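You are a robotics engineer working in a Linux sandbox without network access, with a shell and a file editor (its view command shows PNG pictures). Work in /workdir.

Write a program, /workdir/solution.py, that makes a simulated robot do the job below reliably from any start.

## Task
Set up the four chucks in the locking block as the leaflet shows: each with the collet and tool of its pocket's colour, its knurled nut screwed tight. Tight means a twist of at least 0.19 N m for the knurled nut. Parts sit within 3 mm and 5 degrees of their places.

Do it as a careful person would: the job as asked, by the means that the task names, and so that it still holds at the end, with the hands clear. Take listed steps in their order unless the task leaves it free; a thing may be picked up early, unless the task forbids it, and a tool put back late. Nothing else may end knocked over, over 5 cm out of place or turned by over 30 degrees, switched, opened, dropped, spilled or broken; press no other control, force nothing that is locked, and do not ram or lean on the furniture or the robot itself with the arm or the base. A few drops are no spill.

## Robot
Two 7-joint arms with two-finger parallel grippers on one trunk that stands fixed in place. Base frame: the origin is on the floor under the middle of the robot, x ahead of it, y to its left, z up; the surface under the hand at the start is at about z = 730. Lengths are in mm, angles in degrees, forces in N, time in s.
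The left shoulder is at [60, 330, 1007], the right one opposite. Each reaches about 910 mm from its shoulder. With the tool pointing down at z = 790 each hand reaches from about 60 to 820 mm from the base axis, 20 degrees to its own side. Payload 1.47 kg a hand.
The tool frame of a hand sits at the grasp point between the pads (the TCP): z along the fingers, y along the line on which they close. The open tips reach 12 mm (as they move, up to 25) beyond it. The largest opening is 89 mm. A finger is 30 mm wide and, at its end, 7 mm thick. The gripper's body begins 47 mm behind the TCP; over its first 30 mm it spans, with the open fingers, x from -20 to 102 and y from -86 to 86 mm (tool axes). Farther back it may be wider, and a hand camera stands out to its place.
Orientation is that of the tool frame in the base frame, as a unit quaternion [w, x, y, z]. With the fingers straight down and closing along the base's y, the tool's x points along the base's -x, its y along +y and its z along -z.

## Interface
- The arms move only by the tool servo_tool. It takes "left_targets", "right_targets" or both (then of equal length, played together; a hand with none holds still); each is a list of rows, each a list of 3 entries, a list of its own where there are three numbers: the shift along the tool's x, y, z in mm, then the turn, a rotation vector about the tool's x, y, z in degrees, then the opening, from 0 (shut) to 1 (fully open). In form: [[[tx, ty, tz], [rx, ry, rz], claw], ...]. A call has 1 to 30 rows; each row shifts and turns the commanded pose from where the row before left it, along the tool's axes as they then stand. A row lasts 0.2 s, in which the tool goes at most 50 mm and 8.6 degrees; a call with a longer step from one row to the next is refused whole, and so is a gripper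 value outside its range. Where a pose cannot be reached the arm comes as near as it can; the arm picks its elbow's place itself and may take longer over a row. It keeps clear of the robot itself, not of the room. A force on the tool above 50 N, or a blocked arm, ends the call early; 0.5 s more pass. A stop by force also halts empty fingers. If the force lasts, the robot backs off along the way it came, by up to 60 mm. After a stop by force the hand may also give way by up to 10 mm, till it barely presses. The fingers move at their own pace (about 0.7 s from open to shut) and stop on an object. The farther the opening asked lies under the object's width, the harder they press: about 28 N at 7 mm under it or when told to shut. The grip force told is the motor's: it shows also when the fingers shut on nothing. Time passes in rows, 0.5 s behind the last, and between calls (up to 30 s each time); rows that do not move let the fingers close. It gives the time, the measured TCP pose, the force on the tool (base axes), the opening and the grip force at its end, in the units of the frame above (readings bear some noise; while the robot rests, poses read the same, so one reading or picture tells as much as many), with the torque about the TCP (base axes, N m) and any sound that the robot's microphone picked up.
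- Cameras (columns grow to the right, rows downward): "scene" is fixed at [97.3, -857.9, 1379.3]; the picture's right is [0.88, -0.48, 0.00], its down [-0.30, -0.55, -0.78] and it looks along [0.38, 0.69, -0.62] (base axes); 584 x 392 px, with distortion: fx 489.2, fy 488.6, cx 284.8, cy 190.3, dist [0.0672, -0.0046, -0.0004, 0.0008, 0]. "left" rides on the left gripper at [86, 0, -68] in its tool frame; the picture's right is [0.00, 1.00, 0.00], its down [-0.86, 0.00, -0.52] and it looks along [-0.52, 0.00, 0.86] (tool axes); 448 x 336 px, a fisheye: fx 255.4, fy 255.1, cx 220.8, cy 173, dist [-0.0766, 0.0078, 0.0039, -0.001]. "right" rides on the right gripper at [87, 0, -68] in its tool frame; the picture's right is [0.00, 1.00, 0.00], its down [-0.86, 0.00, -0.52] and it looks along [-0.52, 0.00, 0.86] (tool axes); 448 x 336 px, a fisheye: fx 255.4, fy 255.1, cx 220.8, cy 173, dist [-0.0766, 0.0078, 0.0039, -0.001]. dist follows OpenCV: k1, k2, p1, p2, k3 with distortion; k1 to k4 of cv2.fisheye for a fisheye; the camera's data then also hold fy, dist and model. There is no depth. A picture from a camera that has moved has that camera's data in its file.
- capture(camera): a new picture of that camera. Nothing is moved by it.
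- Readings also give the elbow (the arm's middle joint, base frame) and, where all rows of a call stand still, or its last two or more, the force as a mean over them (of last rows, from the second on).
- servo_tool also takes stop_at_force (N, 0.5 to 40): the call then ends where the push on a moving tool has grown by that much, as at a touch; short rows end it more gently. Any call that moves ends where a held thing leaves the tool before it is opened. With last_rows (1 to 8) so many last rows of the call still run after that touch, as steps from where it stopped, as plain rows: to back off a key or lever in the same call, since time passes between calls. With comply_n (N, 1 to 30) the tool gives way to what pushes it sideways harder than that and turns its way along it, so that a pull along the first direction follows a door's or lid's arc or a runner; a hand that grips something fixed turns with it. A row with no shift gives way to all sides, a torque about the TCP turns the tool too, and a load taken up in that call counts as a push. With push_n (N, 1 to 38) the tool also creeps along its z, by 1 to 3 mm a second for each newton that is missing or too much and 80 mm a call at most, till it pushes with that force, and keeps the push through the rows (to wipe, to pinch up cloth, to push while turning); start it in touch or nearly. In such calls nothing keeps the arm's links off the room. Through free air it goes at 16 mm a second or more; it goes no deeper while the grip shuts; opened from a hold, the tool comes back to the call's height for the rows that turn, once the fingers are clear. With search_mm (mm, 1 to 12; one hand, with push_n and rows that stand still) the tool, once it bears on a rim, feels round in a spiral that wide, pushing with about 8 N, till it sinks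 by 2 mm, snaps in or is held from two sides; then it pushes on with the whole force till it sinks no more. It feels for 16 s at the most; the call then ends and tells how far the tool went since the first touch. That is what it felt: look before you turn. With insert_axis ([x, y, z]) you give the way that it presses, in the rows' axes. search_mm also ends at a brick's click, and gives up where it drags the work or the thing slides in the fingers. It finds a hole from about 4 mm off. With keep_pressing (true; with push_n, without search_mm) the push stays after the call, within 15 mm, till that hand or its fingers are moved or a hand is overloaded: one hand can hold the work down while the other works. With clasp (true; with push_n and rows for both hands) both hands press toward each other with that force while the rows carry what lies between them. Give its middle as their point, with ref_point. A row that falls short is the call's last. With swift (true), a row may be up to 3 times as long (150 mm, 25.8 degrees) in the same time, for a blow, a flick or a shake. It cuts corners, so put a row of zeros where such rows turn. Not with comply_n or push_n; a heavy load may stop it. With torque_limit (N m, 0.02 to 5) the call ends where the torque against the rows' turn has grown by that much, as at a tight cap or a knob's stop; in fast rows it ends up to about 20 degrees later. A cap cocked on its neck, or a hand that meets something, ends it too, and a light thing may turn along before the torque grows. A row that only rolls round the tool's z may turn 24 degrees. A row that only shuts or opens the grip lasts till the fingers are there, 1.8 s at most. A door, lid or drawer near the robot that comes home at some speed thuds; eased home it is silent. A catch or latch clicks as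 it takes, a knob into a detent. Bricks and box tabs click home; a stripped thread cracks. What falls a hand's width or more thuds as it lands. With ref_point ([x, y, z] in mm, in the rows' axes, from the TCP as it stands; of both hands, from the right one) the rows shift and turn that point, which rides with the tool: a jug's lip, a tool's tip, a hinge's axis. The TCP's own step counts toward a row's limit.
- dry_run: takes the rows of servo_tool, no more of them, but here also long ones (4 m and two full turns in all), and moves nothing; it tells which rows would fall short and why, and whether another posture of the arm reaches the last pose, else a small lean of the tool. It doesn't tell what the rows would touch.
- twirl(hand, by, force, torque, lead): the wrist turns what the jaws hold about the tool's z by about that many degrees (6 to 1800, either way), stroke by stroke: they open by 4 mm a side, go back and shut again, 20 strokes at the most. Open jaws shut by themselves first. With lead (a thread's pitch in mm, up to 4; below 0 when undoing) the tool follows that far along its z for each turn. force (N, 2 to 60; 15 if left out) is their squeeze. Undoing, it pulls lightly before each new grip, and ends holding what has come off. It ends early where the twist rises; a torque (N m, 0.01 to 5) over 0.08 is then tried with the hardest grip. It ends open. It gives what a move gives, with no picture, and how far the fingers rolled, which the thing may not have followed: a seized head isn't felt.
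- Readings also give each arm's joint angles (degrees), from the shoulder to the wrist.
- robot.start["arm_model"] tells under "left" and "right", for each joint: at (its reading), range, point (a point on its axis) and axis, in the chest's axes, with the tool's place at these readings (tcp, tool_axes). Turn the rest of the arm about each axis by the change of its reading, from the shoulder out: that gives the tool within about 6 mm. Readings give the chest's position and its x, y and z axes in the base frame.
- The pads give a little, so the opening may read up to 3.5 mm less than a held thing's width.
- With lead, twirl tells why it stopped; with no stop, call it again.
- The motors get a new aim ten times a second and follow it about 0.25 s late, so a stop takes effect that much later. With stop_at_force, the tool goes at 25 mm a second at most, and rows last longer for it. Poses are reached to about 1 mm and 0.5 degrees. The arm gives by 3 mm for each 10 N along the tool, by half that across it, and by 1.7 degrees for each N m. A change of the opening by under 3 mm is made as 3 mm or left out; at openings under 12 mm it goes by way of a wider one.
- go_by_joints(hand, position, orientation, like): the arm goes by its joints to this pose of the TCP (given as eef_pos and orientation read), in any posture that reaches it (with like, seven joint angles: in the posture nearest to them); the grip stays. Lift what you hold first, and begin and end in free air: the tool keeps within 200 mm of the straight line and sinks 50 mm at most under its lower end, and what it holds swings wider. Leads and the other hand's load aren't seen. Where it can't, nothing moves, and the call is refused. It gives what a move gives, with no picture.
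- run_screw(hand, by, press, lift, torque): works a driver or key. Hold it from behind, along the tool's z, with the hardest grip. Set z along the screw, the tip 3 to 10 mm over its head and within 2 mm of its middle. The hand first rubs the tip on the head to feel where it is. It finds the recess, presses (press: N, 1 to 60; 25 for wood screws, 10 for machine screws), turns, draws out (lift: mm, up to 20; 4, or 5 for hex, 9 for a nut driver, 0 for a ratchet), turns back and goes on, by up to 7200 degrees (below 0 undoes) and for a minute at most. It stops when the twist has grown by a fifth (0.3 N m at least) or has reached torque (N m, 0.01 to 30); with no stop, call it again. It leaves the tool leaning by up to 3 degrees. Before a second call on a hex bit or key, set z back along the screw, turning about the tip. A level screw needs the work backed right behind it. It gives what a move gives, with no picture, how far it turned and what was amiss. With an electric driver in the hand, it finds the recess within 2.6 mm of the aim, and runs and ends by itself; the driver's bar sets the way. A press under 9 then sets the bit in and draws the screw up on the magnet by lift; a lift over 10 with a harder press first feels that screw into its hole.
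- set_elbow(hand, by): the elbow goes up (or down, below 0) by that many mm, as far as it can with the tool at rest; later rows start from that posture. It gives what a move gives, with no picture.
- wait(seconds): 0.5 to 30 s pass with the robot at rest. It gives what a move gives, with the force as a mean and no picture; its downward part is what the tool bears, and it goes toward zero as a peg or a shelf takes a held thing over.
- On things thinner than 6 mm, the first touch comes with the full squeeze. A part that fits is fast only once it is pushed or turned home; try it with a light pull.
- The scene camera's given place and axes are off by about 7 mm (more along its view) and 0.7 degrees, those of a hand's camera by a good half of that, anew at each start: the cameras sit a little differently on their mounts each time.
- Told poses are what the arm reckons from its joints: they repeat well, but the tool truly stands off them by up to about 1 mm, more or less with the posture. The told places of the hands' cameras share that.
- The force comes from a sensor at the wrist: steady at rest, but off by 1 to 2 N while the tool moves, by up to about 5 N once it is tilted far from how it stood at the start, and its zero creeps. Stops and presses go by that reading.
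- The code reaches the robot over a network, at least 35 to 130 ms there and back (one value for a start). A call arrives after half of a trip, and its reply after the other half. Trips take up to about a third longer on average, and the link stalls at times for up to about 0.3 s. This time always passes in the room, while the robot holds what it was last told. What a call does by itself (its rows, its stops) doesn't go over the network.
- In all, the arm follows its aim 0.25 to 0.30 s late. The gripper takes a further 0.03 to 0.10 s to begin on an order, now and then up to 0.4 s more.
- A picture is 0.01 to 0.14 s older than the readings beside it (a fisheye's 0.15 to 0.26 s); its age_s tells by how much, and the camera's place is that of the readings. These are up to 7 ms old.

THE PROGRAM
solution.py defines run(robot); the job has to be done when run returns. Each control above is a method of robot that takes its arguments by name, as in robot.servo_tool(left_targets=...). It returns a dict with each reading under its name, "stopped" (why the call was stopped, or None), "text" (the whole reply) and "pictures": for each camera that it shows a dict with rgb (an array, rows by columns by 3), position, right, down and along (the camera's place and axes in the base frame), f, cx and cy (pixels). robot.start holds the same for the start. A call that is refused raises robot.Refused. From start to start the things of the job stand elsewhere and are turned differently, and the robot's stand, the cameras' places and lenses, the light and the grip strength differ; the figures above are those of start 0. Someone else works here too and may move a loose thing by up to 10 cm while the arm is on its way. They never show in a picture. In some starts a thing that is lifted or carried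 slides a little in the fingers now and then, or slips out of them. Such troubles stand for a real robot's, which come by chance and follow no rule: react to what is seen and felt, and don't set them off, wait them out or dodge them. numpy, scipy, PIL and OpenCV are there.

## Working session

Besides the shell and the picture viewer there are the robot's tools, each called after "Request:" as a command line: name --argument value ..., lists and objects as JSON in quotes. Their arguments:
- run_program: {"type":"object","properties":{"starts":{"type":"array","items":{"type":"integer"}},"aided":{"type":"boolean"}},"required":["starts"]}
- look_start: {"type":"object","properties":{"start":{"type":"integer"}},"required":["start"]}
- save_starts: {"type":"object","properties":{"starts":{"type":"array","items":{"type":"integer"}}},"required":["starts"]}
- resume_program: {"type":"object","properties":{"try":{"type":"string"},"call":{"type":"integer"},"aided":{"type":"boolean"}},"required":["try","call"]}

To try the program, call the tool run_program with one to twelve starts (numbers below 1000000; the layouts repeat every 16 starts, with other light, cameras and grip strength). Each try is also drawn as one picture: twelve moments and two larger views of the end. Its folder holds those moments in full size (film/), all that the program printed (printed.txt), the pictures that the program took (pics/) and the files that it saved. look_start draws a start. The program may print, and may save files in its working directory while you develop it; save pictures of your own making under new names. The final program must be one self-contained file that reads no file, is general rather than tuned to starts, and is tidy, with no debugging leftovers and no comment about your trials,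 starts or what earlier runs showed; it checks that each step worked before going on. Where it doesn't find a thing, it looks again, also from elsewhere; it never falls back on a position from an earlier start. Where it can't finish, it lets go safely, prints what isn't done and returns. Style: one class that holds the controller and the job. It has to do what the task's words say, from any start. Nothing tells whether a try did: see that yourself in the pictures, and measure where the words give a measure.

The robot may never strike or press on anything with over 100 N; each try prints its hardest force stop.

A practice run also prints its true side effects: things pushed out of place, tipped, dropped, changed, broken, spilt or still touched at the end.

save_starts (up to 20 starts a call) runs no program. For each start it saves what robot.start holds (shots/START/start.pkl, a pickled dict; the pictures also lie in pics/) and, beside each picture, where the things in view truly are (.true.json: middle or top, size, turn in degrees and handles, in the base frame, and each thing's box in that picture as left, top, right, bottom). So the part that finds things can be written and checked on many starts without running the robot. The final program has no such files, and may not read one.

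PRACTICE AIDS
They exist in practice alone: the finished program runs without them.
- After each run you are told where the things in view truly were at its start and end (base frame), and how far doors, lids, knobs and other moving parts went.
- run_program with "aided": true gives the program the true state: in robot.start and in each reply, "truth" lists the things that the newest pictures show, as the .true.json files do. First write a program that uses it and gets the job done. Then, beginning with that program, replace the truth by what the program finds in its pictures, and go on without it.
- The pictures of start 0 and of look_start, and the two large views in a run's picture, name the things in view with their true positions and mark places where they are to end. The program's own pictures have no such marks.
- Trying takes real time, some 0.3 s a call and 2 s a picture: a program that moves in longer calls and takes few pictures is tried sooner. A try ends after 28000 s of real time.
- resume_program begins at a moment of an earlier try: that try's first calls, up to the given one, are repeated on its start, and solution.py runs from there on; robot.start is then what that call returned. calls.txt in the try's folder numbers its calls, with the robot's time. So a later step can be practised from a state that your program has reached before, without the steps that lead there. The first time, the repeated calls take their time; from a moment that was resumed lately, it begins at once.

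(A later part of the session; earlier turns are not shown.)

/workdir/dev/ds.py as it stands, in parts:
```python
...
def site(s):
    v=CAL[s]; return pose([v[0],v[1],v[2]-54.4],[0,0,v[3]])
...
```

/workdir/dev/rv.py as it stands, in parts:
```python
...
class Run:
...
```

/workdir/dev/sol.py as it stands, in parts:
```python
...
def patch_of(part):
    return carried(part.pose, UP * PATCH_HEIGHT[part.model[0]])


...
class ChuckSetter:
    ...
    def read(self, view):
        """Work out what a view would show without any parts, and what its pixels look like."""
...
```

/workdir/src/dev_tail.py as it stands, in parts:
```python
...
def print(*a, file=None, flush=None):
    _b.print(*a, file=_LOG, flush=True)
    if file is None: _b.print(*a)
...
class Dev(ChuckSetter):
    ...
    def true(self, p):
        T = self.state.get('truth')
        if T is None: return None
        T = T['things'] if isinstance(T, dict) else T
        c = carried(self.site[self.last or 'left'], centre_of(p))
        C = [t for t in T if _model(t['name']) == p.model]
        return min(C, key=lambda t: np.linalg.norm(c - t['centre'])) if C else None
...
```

```bash
cd /workdir; grep -n -A8 -B4 '^#268.*plan' runs/027_start103/log.txt | cut -c1-260; sed -n '970,982p' runs/027_start103/calls.txt | cut -c1-250; ls runs/027_start103/pics | head -5; ls runs/027_start103/pics | wc -l; ls runs/027_start103; cat dev/mo.py; cat dev/rv.py
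```

```text
98-#260 t1429 swept left [0.1, -0.5, -0.6] [-0.5, 0.1, 0.8, -0.1, -0.9, 0.1, 0.6] [24.5, 36.0, -0.0, 77.6, -1.4, 46.4, -26.1]
99-#263 t1434 swept left [0.2, -0.4, -0.4] [0.8, 0.1, -0.8, -0.0, 0.8, 0.0, -0.6] [15.5, 21.0, 0.0, 106.3, 3.7, 32.8, 111.3]
100-#266 t1437 swept left [0.3, -0.3, -0.4] [-0.1, 0.2, 0.3, -0.3, -0.6, 0.3, 0.3] [16.0, 31.7, 0.0, 85.8, 2.7, 42.6, 52.9]
101-#268 t1438 found red tool: [90. 41.  2.] err [ 1.3 -1.8 -0.8] tilt 90.4/90 0.55 413 500
102:#268 t1438 plan red tool: at [89.6 40.9  2.2] tilt 90 left cost 85 slant 90 open 15 -> [  0.  112.5  76. ] True
103-#269 t1443 swept left [-0.3, -0.0, -0.9] [0.8, 0.1, -1.9, -0.2, 1.9, 0.1, -0.8] [19.2, 58.9, -0.0, 46.7, 0.3, 74.3, 117.1]
104-   #270 STOP servo_tool: stopped in row 2 (left hand): the force on the tool passed its limit at 50 N (the readings are from after the stop); the commanded pose is now the mea
105-Trouble: a move ended early: stopped in row 2 (left hand): the force on the tool passed its limit at 50 N (the readings are from after the stop); the commanded pose is now the measured one
106-#273 t1449 swept left [-0.3, 0.2, -0.1] [0.5, -0.0, -0.5, 0.0, -0.6, 0.0, 0.5] [-3.5, -24.3, -0.0, 154.6, -0.1, 19.7, 0.1]
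107-#276 t1452 swept left [0.2, -0.4, -0.4] [2.5, 0.1, -2.6, -0.2, 1.3, 0.3, -0.9] [-7.7, 12.7, -0.0, 115.0, -0.1, 22.3, 0.1]
108-#279 t1455 swept left [0.3, 0.7, -0.4] [-0.4, 0.0, 0.4, 0.0, -0.7, -0.2, 0.6] [14.8, 15.5, -0.0, 111.2, -0.0, 23.3, 0.1]
109-#282 t1459 swept left [0.7, -0.2, 0.0] [-0.4, 0.0, 0.5, -0.0, 0.4, -0.2, -0.1] [22.6, -16.2, 0.0, 147.9, -0.1, 18.3, 0.1]
110-#285 t1463 swept left [-0.2, -0.4, 0.0] [-0.3, 0.0, 0.4, -0.1, -0.3, 0.0, 0.2] [21.4, 31.7, 0.0, 78.2, 0.0, 65.2, 0.0]
970 1434.6 s wait
971 1434.7 s capture
972 1437.1 s go_by_joints
973 1438.2 s wait
974 1438.3 s capture
975 1442.6 s go_by_joints
976 1443.7 s servo_tool
977 1445.0 s servo_tool
978 1446.0 s servo_tool
979 1449.1 s go_by_joints
980 1450.2 s wait
981 1450.3 s capture
982 1452.0 s go_by_joints
1006_left.json
1006_left.png
1009_left.json
1009_left.png
1012_left.json
318
calls.txt
ck_0000.pkl
ck_0023.pkl
ck_0047.pkl
ck_0071.pkl
ck_0097.pkl
ck_0124.pkl
ck_0147.pkl
ck_0166.pkl
ck_0190.pkl
ck_0212.pkl
ck_0233.pkl
ck_0255.pkl
ck_0341.pkl
ck_0386.pkl
ck_0407.pkl
ck_0427.pkl
ck_0446.pkl
ck_0473.pkl
ck_0501.pkl
ck_0521.pkl
ck_0567.pkl
ck_0578.pkl
ck_0622.pkl
ck_0663.pkl
ck_0704.pkl
ck_0739.pkl
ck_0752.pkl
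ck_0768.pkl
ck_0780.pkl
ck_chuck.pkl
ck_collet.pkl
ck_end.pkl
ck_nut.pkl
ck_tighten.pkl
ck_tool.pkl
film
film.png
log.txt
pics
printed.txt
rec.pkl
solution.py
# mo.py run first last [step] : montage of the pictures taken between two calls
import sys,glob,os,cv2,numpy as np
d='/workdir/runs/'+sys.argv[1]; a,b=int(sys.argv[2]),int(sys.argv[3]); st=int(sys.argv[4]) if len(sys.argv)>4 else 1
L=[l.split() for l in open(d+'/calls.txt')]; caps=[(int(l[0]),float(l[1])) for l in L if l[-1]=='capture']
pics=[f for f in sorted(glob.glob(d+'/pics/*.png'),key=lambda f:int(os.path.basename(f).split('_')[0])) if not os.path.basename(f).startswith('000_')]
ims=[]
for (c,t),f in list(zip(caps[::-1],pics[::-1]))[::-1]:
    if a<=c<=b:
        im=cv2.resize(cv2.imread(f),(320,240),interpolation=cv2.INTER_AREA); cv2.putText(im,'#%d %.0fs %s'%(c,t,os.path.basename(f)[4:5]),(3,14),0,.5,(0,255,255),1); ims.append(im)
ims=ims[::st]; print(len(ims))
while len(ims)%6: ims.append(0*ims[0])
cv2.imwrite('/workdir/dev/t.png',np.vstack([np.hstack(ims[i:i+6]) for i in range(0,len(ims),6)]))
# views of a run: rv.Run(dir).view(call)
from ds import *
import os
class Run:
    def __init__(s,d,ck='end'):
        s.d=d=d if d.startswith('/') else '/workdir/runs/'+d
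        s.J=ChuckSetter.__new__(ChuckSetter); vars(s.J).update(pickle.load(open(f'{d}/ck_{ck}.pkl','rb')))
        s.rec=pickle.load(open(f'{d}/rec.pkl','rb')) if os.path.exists(f'{d}/rec.pkl') else []
        caps=[int(l.split()[0]) for l in open(f'{d}/calls.txt') if l.strip().endswith('capture')]
        pics=[f for f in sorted(glob.glob(f'{d}/pics/*.png'),key=lambda f:int(os.path.basename(f).split('_')[0])) if not os.path.basename(f).startswith('000_')]
        s.pic=dict(zip(caps[::-1],pics[::-1]))
        if int(os.path.basename(d)[:3])<=23:
            ref=[int(l.split()[0][1:]) for l in open(d+'/log.txt') if ' refused ' in l]
            for r in s.rec: r['pic']=(r['pic'][0]-sum(x<r['pic'][0] for x in ref),r['pic'][1])
    def view(s,call,width=88.8):
        f=s.pic[call]; hand='left' if 'left' in os.path.basename(f) else 'right'
        v=s.J.read(make_view(hand,load_pic(f),width)); v.file=f; return v
def draw(v,parts,c,half=40,size=420,fix=True,im=None):
    im,T=crop(v,v.rgb if im is None else im,c,half,size); im=np.ascontiguousarray(im)
    stage(v,parts)
    for k,p in enumerate(parts):
        for u in T(project(v,contour_of(p,v)[:,:3])): cv2.circle(im,tuple((u*4).round().astype(int)),4,(0,255,255) if k else (255,0,255),-1,cv2.LINE_AA,2)
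    if fix:
        for u in T(project(v,fixture_contour()[:,:3])): cv2.circle(im,tuple((u*4).round().astype(int)),4,(255,128,0),-1,cv2.LINE_AA,2)
    return im
def show(ims,cols=4):
    while len(ims)%cols: ims=ims+[0*ims[0]]
    cv2.imwrite('/workdir/dev/t.png',np.vstack([np.hstack(ims[i:i+cols]) for i in range(0,len(ims),cols)])[...,::-1])
def part_of(r,key='after'): return Record(model=r['model'],pose=r[key] if r[key] is not None else r['before'],slots_known=r['slots'],seated=False)
```

```bash
cd /workdir; cat src/s3_fine.py; cat src/s4_class.py
```

```text
@lru_cache(None)
def rims_of(model, slots):
    """The circles at the corners of a part's outline, and the edges of a chuck's slots."""
    rims = np.vstack([circle(z * UP, r, int(2 * r) + 8) for r, z in sorted({v[:2] for v in OUTLINES[model]}) if r > 2])
    if model[0] != 'chuck' or not slots:
        return rims
    rims = rims[(np.hypot(rims[:, 0], rims[:, 1]) < 17) | (np.abs(rims[:, 1]) > SLOT_HALF_WIDTH)]
    walls = [line((x * 15, y * SLOT_HALF_WIDTH, z), (x * 21, y * SLOT_HALF_WIDTH, z), 4)
             for x, y, z in product((1, -1), (1, -1), (48.4, 64.4))]
    walls += [line((x * 21.5, y * SLOT_HALF_WIDTH, z), (x * 21.5, y * SLOT_HALF_WIDTH, z + 5), 2)
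              for x, y, z in product((1, -1), (1, -1), (48.4, 59.4))]
    return np.vstack([rims] + walls)


def contour_of(part, view):
    """The rims and flanks of a part that a view shows, as points with tangents in the site."""
    eye = (inverse(part.pose) @ view.eye)[:3, 3]
    pieces, outline = [rims_of(part.model, part.slots_known)], OUTLINES[part.model]
    for (r0, z0, _), (r1, z1, _) in zip(outline, outline[1:]):
        if z1 - z0 > 3:
            cosine = (r0 + (r1 - r0) / (z1 - z0) * (eye[2] - z0)) / (np.hypot(eye[0], eye[1]) + 1e-9)
            for side in (1, -1) if abs(cosine) < 1 else ():
                angle = np.arctan2(eye[1], eye[0]) + side * np.arccos(cosine)
                radial = np.array([np.cos(angle), np.sin(angle), 0])
                pieces.append(line(r0 * radial + z0 * UP, r1 * radial + z1 * UP, int((z1 - z0) / 3)))
    contour = np.vstack(pieces)
    if part.model[0] == 'chuck' and part.slots_known:
        contour = contour[(np.abs(contour[:, 0]) < 21.6) | (np.abs(contour[:, 1]) > SLOT_HALF_WIDTH)]
    distance = np.linalg.norm(contour[:, :3] - eye, axis=1)
    shown = cast_on_part(part.model, eye, unit(contour[:, :3] - eye), part.slots_known)[0] > distance - 1.5
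    contour = np.hstack([carried(part.pose, contour[:, :3]), contour[:, 3:] @ part.pose[:3, :3].T])
    rows, columns, _ = pixels_in_sight(view, contour[:, :3])
    return contour[shown & (view.clear[rows, columns] > 0) & (view.depth[rows, columns] > distance - 5)]


def moved(part, frame):
    return Record(**{**vars(part), 'pose': frame})


def polish(part, views, slack, axes=None, reaches=(4, 3, 2, 1.5)):
    """Fit a part's pose to the edges in views, and tell which share of its contour has an edge on it.

    Slack is how far the pose may be off: three shifts and three turns, in the given axes or the site's.
    """
    pivot = pose(patch_of(part))
    pivot[:3, :3] = np.eye(3) if axes is None else axes[:3, :3]
    first, slack = inverse(pivot) @ part.pose, np.array(slack, float)
    values, share = np.zeros(6), 0.0

    def change(values):
        return pivot @ pose(values[:3] * slack[:3], values[3:] * slack[3:])

    for reach in reaches:
        contours = [contour_of(part, view) for view in views]
        matches = [(view, *matched_edges(view, shown, reach)) for view, shown in zip(views, contours) if len(shown)]
        if not matches:
            break
        back = inverse(change(values))

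        def misses(values):
            shift = change(values) @ back
            return np.concatenate([edge_misses(view, carried(shift, points), *rest) for view, points, *rest in matches])

        miss = misses(values)
        slopes = np.column_stack([(misses(values + step) - miss) / 0.01 for step in np.eye(6) * 0.01])
        step = np.zeros(6)
        for _ in range(5):
            weights = 0.5 / (1 + ((miss + slopes @ step) / (0.3 * reach)) ** 2)
            step = -np.linalg.solve(slopes.T * weights @ slopes + np.eye(6), slopes.T * weights @ miss + values)
        values = values + step
        part = moved(part, change(values) @ first)
        share = np.sum(np.exp(-(miss + slopes @ step) ** 2)) / sum(map(len, contours))
    return part, share


def slot_scores(part, view, angles):
    """For some turns of a chuck about its axis: how well the edges of its flange agree with a view's."""
    band = np.vstack([circle(z * UP, 26, 16)[:, :3] for z in (46, 67)])
    zone = hull_mask(view, [carried(part.pose, band)]) & (view.clear > 0)
    if zone.sum() < 50:
        return np.zeros(len(angles))
    left, top, width, height = cv2.boundingRect(cv2.dilate(zone.astype(np.uint8), None, iterations=3))
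    box = np.s_[top:top + height, left:left + width]

    def slopes(shade, blur):
        slope = np.stack(np.gradient(cv2.GaussianBlur(shade, (0, 0), blur)))
        return slope / np.maximum(np.hypot(*slope) / 0.15, 1) * zone[box]

    seen, scores = slopes(np.log(view.rgb[box].mean(2) + 12), 1.0), []
    for angle in angles:
        eye = inverse(part.pose @ turned('z', angle)) @ view.eye
        depth, look = cast_on_part(part.model, eye[:3, 3], view.rays[box].reshape(-1, 3) @ eye[:3, :3].T)
        look = np.where(depth < view.depth[box].ravel() + 3, look, view.bare_look[box].ravel())
        drawn = slopes(SHADES[look].reshape(height, width), 1.3)
        scores.append(np.sum(drawn * (seen - drawn / 4)))
    return np.array(scores)


def with_slots(part, views, trust=0.0):
    """The part with, if it is a chuck, the turn of its slots worked out; trust favours the turn that it has."""
    if part.model[0] != 'chuck':
        return part
    angles = np.arange(-88, 90, 4)
    scores = sum(slot_scores(part, view, angles) for view in views) - trust * np.minimum(np.abs(angles) / 12, 1)
    part = Record(**{**vars(part), 'pose': part.pose @ turned('z', angles[scores.argmax()]), 'slots_known': True})
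    return polish(part, views, (1, 1, 0.1, 0, 0, 3), part.pose, (2, 1.5))[0]


def set_down(part, axis):
    """The part with the given axis, its patch where it was, lowered onto the fixtures."""
    frame = pose_along(patch_of(part) - PATCH_HEIGHT[part.model[0]] * axis, axis, part.pose[:3, :2] @ (1, 0.01))
    frame[2, 3] -= height_over_fixtures(carried(frame, skin_of(part.model) * (0.85, 0.85, 1)))
    return moved(part, frame)


def settle(part, views, seats, hops=0):
    """The pose near a part's rough one that fits the views best, and how well; a standing or seated one is favoured.

    While the fit is poor, up to so many random hops from the best pose so far are tried as well.
    """
    fits, random = [], np.random.default_rng(0)

    def consider(start, slack=(4, 4, 4, 15, 15, 15), reaches=(4, 3, 2, 1.5), favour=1.0):
        fit, share = polish(start, views, slack, reaches=reaches)
        score, sight = support(fit, views)
        fits.append((share * favour * (1 + score / (sight + 1)), fit, share * favour))
        fits.sort(key=lambda entry: -entry[0])

    axes = [part.pose[:3, 2]]
    if part.model[0] == 'nut':
        axes += [-part.pose[:3, 2], -UP] + [carried(turned(a, t), UP) for a in 'xy' for t in (27, -27)]
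    elif part.model[0] == 'chuck':
        axes += [-part.pose[:3, 2]]
    for axis in axes:
        consider(new_part(part.model, patch_of(part), axis))
    for rest in [set_down(part, UP)] + [moved(part, seat.pose) for seat in seats]:
        if np.linalg.norm(patch_of(rest) - patch_of(part)) < 10:
            consider(rest, (4, 4, 0.3, 0, 0, 0), favour=1.12)
    for k in range(hops):
        if fits[0][2] > 0.5:
            break
        base = fits[k % 2][1]
        axis = unit((base.pose[:3, 2] if k % 3 else UP) + 0.3 * random.normal(size=3))
        consider(new_part(part.model, patch_of(base) + 4 * random.normal(size=3), axis), reaches=(8, 5, 3, 1.5))
    return fits[0][1:]


def edge_maps(view):
    """For each of eight directions, how clearly an edge runs that way within two pixels of each pixel."""
    shade = np.log(view.smooth.mean(2, dtype=np.float32) / 256 + 12)
    down, right = np.gradient(shade)
    across = [np.abs(down * np.cos(angle) - right * np.sin(angle)) for angle in np.arange(8) * np.pi / 8]
    return np.stack([cv2.dilate(np.minimum(slope / 0.06, 1), None, iterations=2) for slope in across]) * view.clear


def slides(part, pivot, view, count=10):
    """The poses, turned and shifted between the pads, at which a held part's contour meets the most edges."""
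    kind, edges, found = KINDS[part.model[0]], edge_maps(view), []
    grip = pose(carried(part.pose, pivot))
    grip[:3, :3] = view.tool[:3, :3]
    shifts = grid(np.arange(-9, 10, 1.5), [0], np.arange(-9, 16, 1.5)) @ grip[:3, :3].T
    for turn in range(-kind.swing, kind.swing + 1, 4):
        start = moved(part, grip @ turned('y', turn) @ inverse(grip) @ part.pose)
        contour = contour_of(start, view)
        dx, dy = (project(view, contour[:, :3] + 0.1 * contour[:, 3:]) - project(view, contour[:, :3])).T
        rows, columns, _ = pixels_in_sight(view, contour[:, :3] + shifts[:, None])
        score = (edges[np.rint(np.arctan2(dy, dx) * 8 / np.pi).astype(int) % 8, rows, columns] - 0.4).sum(1)
        found += [(score[k], moved(part, pose(shifts[k]) @ start.pose)) for k in np.argsort(-score)[:6]]
    chosen = []
    for _, slid in sorted(found, key=lambda pair: -pair[0]):
        if len(chosen) < count and all(part_gap(slid, other) > 3 for other in chosen):
            chosen.append(slid)
    return chosen


def fit_in_hand(part, pivot, view):
    """A held part as it is believed to be, unless a view shows that it has slid in the fingers."""
    usual_sight = support(part, [view])[1]

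    def rated(start, slack, reaches, doubt):
        fit, share = polish(start, [view], slack, view.tool, reaches)
        spread = len(np.unique(project(view, contour_of(fit, view)[:, :3]) // 3, axis=0))
        score, sight = support(fit, [view])
        slide = np.linalg.norm(carried(fit.pose, pivot) - carried(part.pose, pivot))
        # Only a chuck is heavy enough to swing freely between the pads, and no part swings up by itself.
        sinks = (fit.pose[2, 2] - part.pose[2, 2]) * (pivot[2] - length_of(part.model) / 2) > 0
        stiffness = 0.001 if part.model[0] == 'chuck' else 0.005 if sinks else 0.02
        doubt *= 0.12 + 0.012 * slide + stiffness * min(angle_between(fit.pose[:3, 2], part.pose[:3, 2]), 20)
        return share * spread / (spread + 9) + 0.25 * score / (max(sight, usual_sight) + 20) - doubt, fit

    rivals = [rated(part, (0.15, 0.5, 0.15, 0.5, 0.1, 1), (3, 2), 0)]
    rivals += [rated(start, (1, 0.5, 1.5, 0.5, 2, 2), (6, 3, 2), 1) for start in [part] + slides(part, pivot, view)]
    return max(rivals, key=lambda rival: rival[0])[1]


def part_gap(a, b):
    """How far the ends of two placings of a part lie apart."""
    ends = UP * [[0], [max(length_of(a.model), 40)]]
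    return np.linalg.norm(carried(a.pose, ends) - carried(b.pose, ends), axis=1).max()


@lru_cache(None)
def core_of(model):
    """A map by height and radius of what lies well inside a part's material."""
    section = np.zeros((101, 31), np.uint8)
    cv2.fillPoly(section, [np.rint(np.array(OUTLINES[model])[:, :2] + (0, 2)).astype(np.int32)], 1)
    return cv2.erode(section, None, iterations=2)


def coincide(a, b):
    """Whether two parts would fill the same room."""
    for first, second in ((a, b), (b, a)):
        x, y, z = carried(inverse(second.pose) @ first.pose, skin_of(first.model, 4.0)).T
        rows, columns = (z + 2.5).astype(int).clip(0, 100), (np.hypot(x, y) + 0.5).astype(int).clip(0, 30)
        if core_of(second.model)[rows, columns].sum() > 5:
            return True
    return a.model == b.model and np.linalg.norm(patch_of(a) - patch_of(b)) < 15


def is_standing(part):
    return angle_between(part.pose[:3, 2], UP) < 2


class ChuckSetter:
    """Finds the parts with the hand cameras and puts them together in the leaflet's order."""

    def __init__(self, robot):
        self.robot = robot
        self.state = dict(robot.start)
        self.arms = robot.start['arm_model']
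        self.chest = pose(self.state['chest position'])
        self.chest[:3, :3] = np.transpose(self.state['chest axes'])
        self.opening = {hand: min(self.state[hand + '_width'], FULL_OPENING) for hand in SIDES}
        # Each arm reckons its own place a little differently, so each has its own idea of where the site is.
        self.site = {hand: pose((500, 0, 742)) for hand in SIDES}
        self.camera_error = {hand: np.zeros(6) for hand in SIDES}
        self.camera_seat = {hand: inverse(self.told_pose(hand)) @ self.start_view(hand).mount for hand in SIDES}
        self.woods = {hand: [] for hand in SIDES}
        self.leaflet = None
        self.parts = []
        self.stacks = [[] for _ in POCKETS]
        self.tight = [False for _ in POCKETS]
        self.load = None
        self.parked = set()
        self.failures = []
        self.jolted = False

    def told_pose(self, hand):
        w, x, y, z = self.state[hand + '_orientation']
        return pose(self.state[hand + '_eef_pos'], Rotation.from_quat([x, y, z, w]).as_rotvec(degrees=True))

    def tool(self, hand):
        return inverse(self.site[hand]) @ self.told_pose(hand)

    def width(self, hand):
        return self.state[hand + '_width']

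    def joints(self, hand):
        return np.array(self.state[hand + '_joint angles'])

    def start_view(self, hand):
        return make_view(hand, self.robot.start['pictures'][hand], self.robot.start[hand + '_width'])

    # ------------------------------------------------------------------------------------------ the site

    def aim(self, view):
        """Place a view's camera in the site by what is known so far."""
        error, mount = self.camera_error[view.hand], inverse(self.site[view.hand]) @ view.mount
        view.eye, view.tool = mount @ pose(error[:3], error[3:]), mount @ inverse(self.camera_seat[view.hand])
        view.clear = clear_pixels(view, view.tool, 2 if error.any() else 12)
        return view

    def read(self, view):
        """Work out what a view would show without any parts, and what its pixels look like."""
        view.bare_depth, view.bare_look = fixture_backdrop(self.aim(view), self.leaflet)
        board, woods = view.rgb[(view.bare_look == WOOD) & (view.clear > 0)], self.woods[view.hand]
        if len(board) > 3000:
            woods.append(np.median(board, 0))
        wood = np.median(woods, 0) if woods else np.array([150.0, 132.0, 102.0])
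        if len(board) > 3000:
            wood = wood * np.clip(woods[-1].sum() / wood.sum(), 0.88, 1.2)
        view.like, view.sprites = likeness(view, wood), {}
        stage(view, [])
        return view

    def find_block(self, views):
        """Put the site where the row of colour labels and pockets is; False if the views don't show it."""
        xs, ys = np.arange(-300, 500, 3), np.arange(-600, 600, 3)
        plane = grid(xs, ys, [BLOCK_TOP])
        maps = np.zeros((BLACK + 1, len(xs), len(ys)), np.float32)
        for view in map(self.aim, views):
            like = likeness(view, np.percentile(view.rgb[..., 1], 80) * np.array([1.12, 1, 0.8]))
            label = np.where(view.clear, like.argmax(0), UNKNOWN).astype(np.uint8)
            for material, layer in enumerate(maps):
                shown = sample(np.float32(label == material), project(view, plane)).reshape(layer.shape)
                np.maximum(layer, cv2.GaussianBlur(shown, (0, 0), 1.2), out=layer)
        marks = [(c, -34, y + dy) for c, (_, y) in enumerate(POCKETS) for dy in (-12, 0, 12)]
        marks += [(BLACK, x, y) for x, y in POCKETS]
        fits = []
        for yaw in range(-20, 21, 2):
            score = sum(np.roll(maps[material], -np.rint(carried(turned('z', yaw), (x, y, 0))[:2] / 3).astype(int),
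                                (0, 1)) for material, x, y in marks) / len(marks)
            row, column = np.unravel_index(score.argmax(), score.shape)
            fits.append((score.max(), xs[row], ys[column], yaw))
        score, x, y, yaw = max(fits)
        if score > 0.45:
            self.site = {hand: site @ pose((x, y, 0), yaw * UP) for hand, site in self.site.items()}
        return score > 0.45

    def calibrate(self, hand, views, height_slack):
        """Fit an arm's site and its camera's mount to the fixtures' edges; tells which share of them then fits."""
        contour, first = fixture_contour(), self.site[hand]
        slack = np.array([10, 10, height_slack, 2, 3, 3, 6, 0.5, 0.5, 0.5])

        def apply(values):
            self.site[hand], self.camera_error[hand] = first @ pose(values[:3], values[3] * UP), values[4:]
            for view in views:
                view.eye = inverse(self.site[hand]) @ view.mount @ pose(values[4:7], values[7:])

        def misses(values):
            apply(values * slack)
            return np.concatenate([edge_misses(view, *found) for view, found in zip(views, edges)] + [values])

        values = np.concatenate([np.zeros(4), self.camera_error[hand]]) / slack
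        for reach in (9, 6, 4, 3, 2):
            edges = [matched_edges(view, contour, reach) for view in map(self.aim, views)]
            values = least_squares(misses, values, loss='cauchy', f_scale=reach / 5, max_nfev=8).x
            apply(values * slack)
        shown = sum(np.count_nonzero(sample(view.clear, project(view, contour[:, :3]))) for view in views)
        return np.exp(-misses(values) ** 2).sum() / max(shown, 1)

    def calibrate_afresh(self, hand, views):
        """Calibrate an arm from the block's rough place, or from places round it till the edges fit."""
        rough = self.site[hand]
        for shift in sorted(grid((0, -10, 10), (0, -10, 10), (0, -10, 10)), key=np.linalg.norm):
            self.site[hand], self.camera_error[hand] = rough @ pose(shift), np.zeros(6)
            if self.calibrate(hand, views, 10.0) > 0.55:
                return
        raise RuntimeError('the pictures of the %s hand do not fit the board' % hand)

    def find_leaflet(self, views):
        """Find the leaning leaflet, which stands in the hands' way behind the board."""
        yaws = np.arange(-20, 21, 2.5)
        places = grid(np.arange(130, 300, 6), np.arange(-240, 241, 12), [TABLE_TOP])
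        face = grid([0], np.linspace(-0.49, 0.49, 15) * LEAFLET.width, (8, 25, 60, 120))
        frames = np.array([turned('z', yaw) @ turned('y', LEAFLET.lean) for yaw in yaws])
        points = np.float32(carried(frames, face) + places[:, None, None])
        score = 0
        for view in views:
            paper = np.maximum(view.like[WHITE], view.like[FLANK]) > view.like[TABLE]
            vote = np.where(paper, 1, -3 * (view.like[TABLE] > 50)) * (view.bare_look == TABLE) * view.clear
            score += sample(np.float32(vote), project(view, points)).sum(2)
        place, yaw = np.unravel_index(score.argmax(), score.shape)
        self.leaflet = pose(places[place]) @ frames[yaw]

    # ------------------------------------------------------------------------------------------ the parts

    def missing(self):
        """The kinds of part of which fewer are known than the job needs."""
        known = [part.model for part in self.parts]
        return [model for model in OUTLINES if known.count(model) < (4 if model[1] is None else 1)]

    def others(self, part):
        return [other for other in self.parts if other is not part]

    def detect(self, views, rivals=()):
        """Add the missing parts that the views show: the plainest first, those whose edges don't fit last."""
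        count, rivals, unsure = None, list(rivals), []
        while self.missing() and count != len(self.parts):
            count = len(self.parts)
            for view in views:
                stage(view, self.parts)
            material = {model: BLACK if model[1] is None else model[1] for model in self.missing()}
            found = seeds(sorted(set(material.values())), views)
            rivals += [fit_at(model, seed, best_views(views, seed, 5))
                       for model in material for seed in found[material[model]] if self.could_be_at(seed)]
            while rivals := self.ranked(rivals, views):
                guess = rivals.pop(0)
                near = best_views(views, patch_of(guess), 6)
                part, share = settle(guess, near, self.final_seats(guess), 30 if guess.model[1] is None else 8)
                score, sight = support(part, near)
                self.log('found', part, share, score, sight)
                part.sure = share > SURE_SHARE
                if part.sure:
                    self.adopt(part, views)
                elif score > 0.5 * sight:
                    unsure.append((share, part))
        for _, part in sorted(unsure, key=lambda pair: -pair[0]):
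            self.adopt(part, views)

    def could_be_at(self, point):
        """Whether a point lies before or beside the leaflet, whose pictures show parts too."""
        behind, across, _ = carried(inverse(self.leaflet), point)
        return behind < -8 or abs(across) > LEAFLET.width / 2 + 30

    def ranked(self, rivals, views):
        """Those of some guesses at missing parts that the views' colours speak for, the strongest first."""
        rivals = [part for part in rivals if part.model in self.missing()]
        supports = [support(part, best_views(views, patch_of(part), 8)) for part in rivals]
        order = np.argsort([-score for score, _ in supports])
        return [rivals[k] for k in order if supports[k][0] > 0.25 * supports[k][1]]

    def adopt(self, part, views):
        if part.model in self.missing() and self.could_be_at(patch_of(part)):
            if not any(coincide(part, other) for other in self.parts):
                self.parts.append(with_slots(part, best_views(views, patch_of(part), 6)))
                for view in views:
                    stage(view, self.parts)

    def review(self, views, point=None):
        """Drop the loose parts that new views speak against or that lie round a point, and find them anew."""
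        doubtful = []
        for part in [part for part in self.parts if not part.seated]:
            near = best_views(views, patch_of(part), 4)
            for view in near:
                stage(view, self.others(part))
            score, sight = support(part, near)
            if point is not None and np.linalg.norm(patch_of(part) - point) < 70:
                doubtful.append(part)
            elif len(near) > 1 and sight > 60 and score < 0.12 * sight:
                if polish(part, near, (1, 1, 1, 1, 1, 1), reaches=(3, 2))[1] < PRESENT_SHARE:
                    doubtful.append(part)
        self.parts = [part for part in self.parts if not any(part is other for other in doubtful)]
        self.detect(views, doubtful)

    def confirm(self, part, views):
        """Bring a standing part's pose up to date with new views; False if they don't show it so."""
        for view in views:
            stage(view, self.others(part))
        fit, share = settle(part, views, self.final_seats(part))
        score, sight = support(fit, views)
        self.log('seen', fit, share, score, sight)
        if score <= 0.15 * sight or share < 0.45 or not is_standing(fit):
            return False
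        vars(part).update(vars(with_slots(fit, views)), sure=True)
        return True
```

```bash
cd /workdir/dev; cat > q1.py <<'E'
from rv import *
R=Run('027_start103','0255'); J=R.J
print(J.leaflet.round(2)); print(J.site['left'].round(2))
import json
for p in J.parts: 
    if not p.seated: print(p.model,patch_of(p).round())
E
OMP_NUM_THREADS=1 python q1.py; python - <<'E'
import json,glob
import pickle
print(open('/workdir/runs/027_start103/printed.txt').read()[:1500])
E
ls /workdir/shots/103/pics; python -c "
import json;d=json.load(open('/workdir/shots/103/pics/000_scene.true.json'));print(str(d)[:3000])"
```

```text
[[  0.86  -0.13   0.5  190.  ]
 [  0.11   0.99   0.07 -24.  ]
 [ -0.5    0.     0.87 -12.  ]
 [  0.     0.     0.     1.  ]]
[[  1.     0.     0.   639.61]
 [ -0.     1.     0.    28.43]
 [  0.     0.     1.   742.  ]
 [  0.     0.     0.     1.  ]]
('nut', None) [-147. -124.   11.]
('nut', None) [ -60. -286.   11.]
('nut', None) [-188.    2.   11.]
('nut', None) [ 120. -341.   12.]
('tool', 0) [93. 38.  2.]
Trouble: the red tool is no longer where it was
   #270 STOP servo_tool: stopped in row 2 (left hand): the force on the tool passed its limit at 50 N (the readings are from after the stop); the commanded pose is now the mea
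Trouble: a move ended early: stopped in row 2 (left hand): the force on the tool passed its limit at 50 N (the readings are from after the stop); the commanded pose is now the measured one
   #373 STOP servo_tool: stopped in row 6 (left hand): the held thing left the tool; the commanded pose is now the measured one
   #373 heard thud
Trouble: a move ended early: stopped in row 6 (left hand): the held thing left the tool; the commanded pose is now the measured one
Trouble: the red tool is no longer where it was
Trouble: the fingers met something over the red tool
   #749 STOP twirl: the twist at the wrist rose to the torque asked for
   #765 STOP twirl: the twist at the wrist rose to the torque asked for
   #777 STOP twirl: the twist at the wrist rose to the torque asked for
   #790 STOP twirl: the twist at the wrist rose to the torque asked for
All four chucks are set up and their nuts are tight.
real 1222 s

000_left.json
000_left.png
000_left.true.json
000_right.json
000_right.png
000_right.true.json
000_scene.json
000_scene.png
000_scene.true.json
{'time_s': 0.0, 'things': [{'name': 'collet chuck', 'centre': [742.0, 327.0, 788.0], 'size': [46.0, 43.0, 92.0], 'yaw': 10.0, 'tilt': 0, 'foot_top_z': [742.0, 834.0], 'box': [267, 135, 279, 151]}, {'name': 'red collet', 'centre': [428.0, 370.0, 741.0], 'size': [25.0, 25.0, 34.0], 'yaw': 144.0, 'tilt': 82, 'foot_top_z': [722.0, 759.0], 'box': [192, 183, 200, 193]}, {'name': 'twist drill', 'centre': [679.0, -275.0, 788.0], 'size': [6.0, 6.0, 92.0], 'yaw': -90.0, 'tilt': 0, 'foot_top_z': [742.0, 834.0], 'box': [370, 260, 375, 272]}, {'name': 'collet chuck', 'centre': [706.0, 426.0, 788.0], 'size': [46.0, 43.0, 92.0], 'yaw': -142.0, 'tilt': 0, 'foot_top_z': [742.0, 834.0], 'box': [243, 124, 256, 143]}, {'name': 'yellow collet',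 'centre': [531.0, 254.0, 759.0], 'size': [25.0, 25.0, 34.0], 'yaw': 28.0, 'tilt': 0, 'foot_top_z': [742.0, 776.0], 'box': [234, 186, 239, 196]}, {'name': 'reamer', 'centre': [679.0, -325.0, 789.0], 'size': [8.0, 8.0, 94.0], 'yaw': -90.0, 'tilt': 0, 'foot_top_z': [742.0, 836.0], 'box': [380, 271, 386, 284]}, {'name': 'collet chuck', 'centre': [589.0, 275.0, 791.0], 'size': [46.0, 43.0, 92.0], 'yaw': -90.0, 'tilt': 0, 'foot_top_z': [745.0, 837.0], 'box': [240, 162, 252, 178]}, {'name': 'green collet', 'centre': [544.0, 440.0, 747.0], 'size': [25.0, 25.0, 34.0], 'yaw': 115.0, 'tilt': 0, 'foot_top_z': [730.0, 764.0], 'box': [209, 155, 216, 165]}, {'name': 'edge finder', 'centre': [679.0, -225.0, 781.0], 'size': [10.0, 10.0, 78.0], 'yaw': -90.0, 'tilt': 0, 'foot_top_z': [742.0, 820.0], 'box': [358, 252, 363, 262]}, {'name': 'collet chuck', 'centre': [747.0, 35.0, 788.0], 'size': [46.0, 43.0, 92.0], 'yaw': -118.0, 'tilt': 0, 'foot_top_z': [742.0, 834.0], 'box': [318, 184, 331, 204]}, {'name': 'blue collet', 'centre': [556.0, -20.0, 759.0], 'size': [25.0, 25.0, 34.0], 'yaw': 145.0, 'tilt': 0, 'foot_top_z': [742.0, 776.0]}, {'name': 'spot drill', 'centre': [679.0, -175.0, 783.0], 'size': [12.0, 12.0, 82.0], 'yaw': -90.0, 'tilt': 0, 'foot_top_z': [742.0, 824.0], 'box': [348, 240, 353, 252]}, {'name': 'knurled nut', 'centre': [451.0, 32.0, 753.0], 'size': [42.0, 42.0, 22.0], 'yaw': 55.0, 'tilt': 0, 'foot_top_z': [742.0, 764.0], 'box': [249, 241, 262, 252]}, {'name': 'knurled nut', 'centre': [492.0, -94.0, 753.0], 'size': [42.0, 42.0, 22.0], 'yaw': 45.0, 'tilt': 0, 'foot_top_z': [742.0, 764.0], 'box': [282, 259, 296, 273]}, {'name': 'knurled nut', 'centre': [759.0, -310.0, 753.0], 'size': [42.0, 42.0, 22.0], 'yaw': 161.0, 'tilt': 0, 'foot_top_z': [742.0, 764.0], 'box': [389, 261,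 403, 275]}, {'name': 'knurled nut', 'centre': [579.0, -256.0, 753.0], 'size': [42.0, 42.0, 22.0], 'yaw': -26.0, 'tilt': 0, 'foot_top_z': [742.0, 764.0], 'box': [335, 280, 350, 294]}]}
```

```bash
cd /workdir/dev; OMP_NUM_THREADS=1 python mo.py 027_start103 950 1080 1
```

```text
31
```

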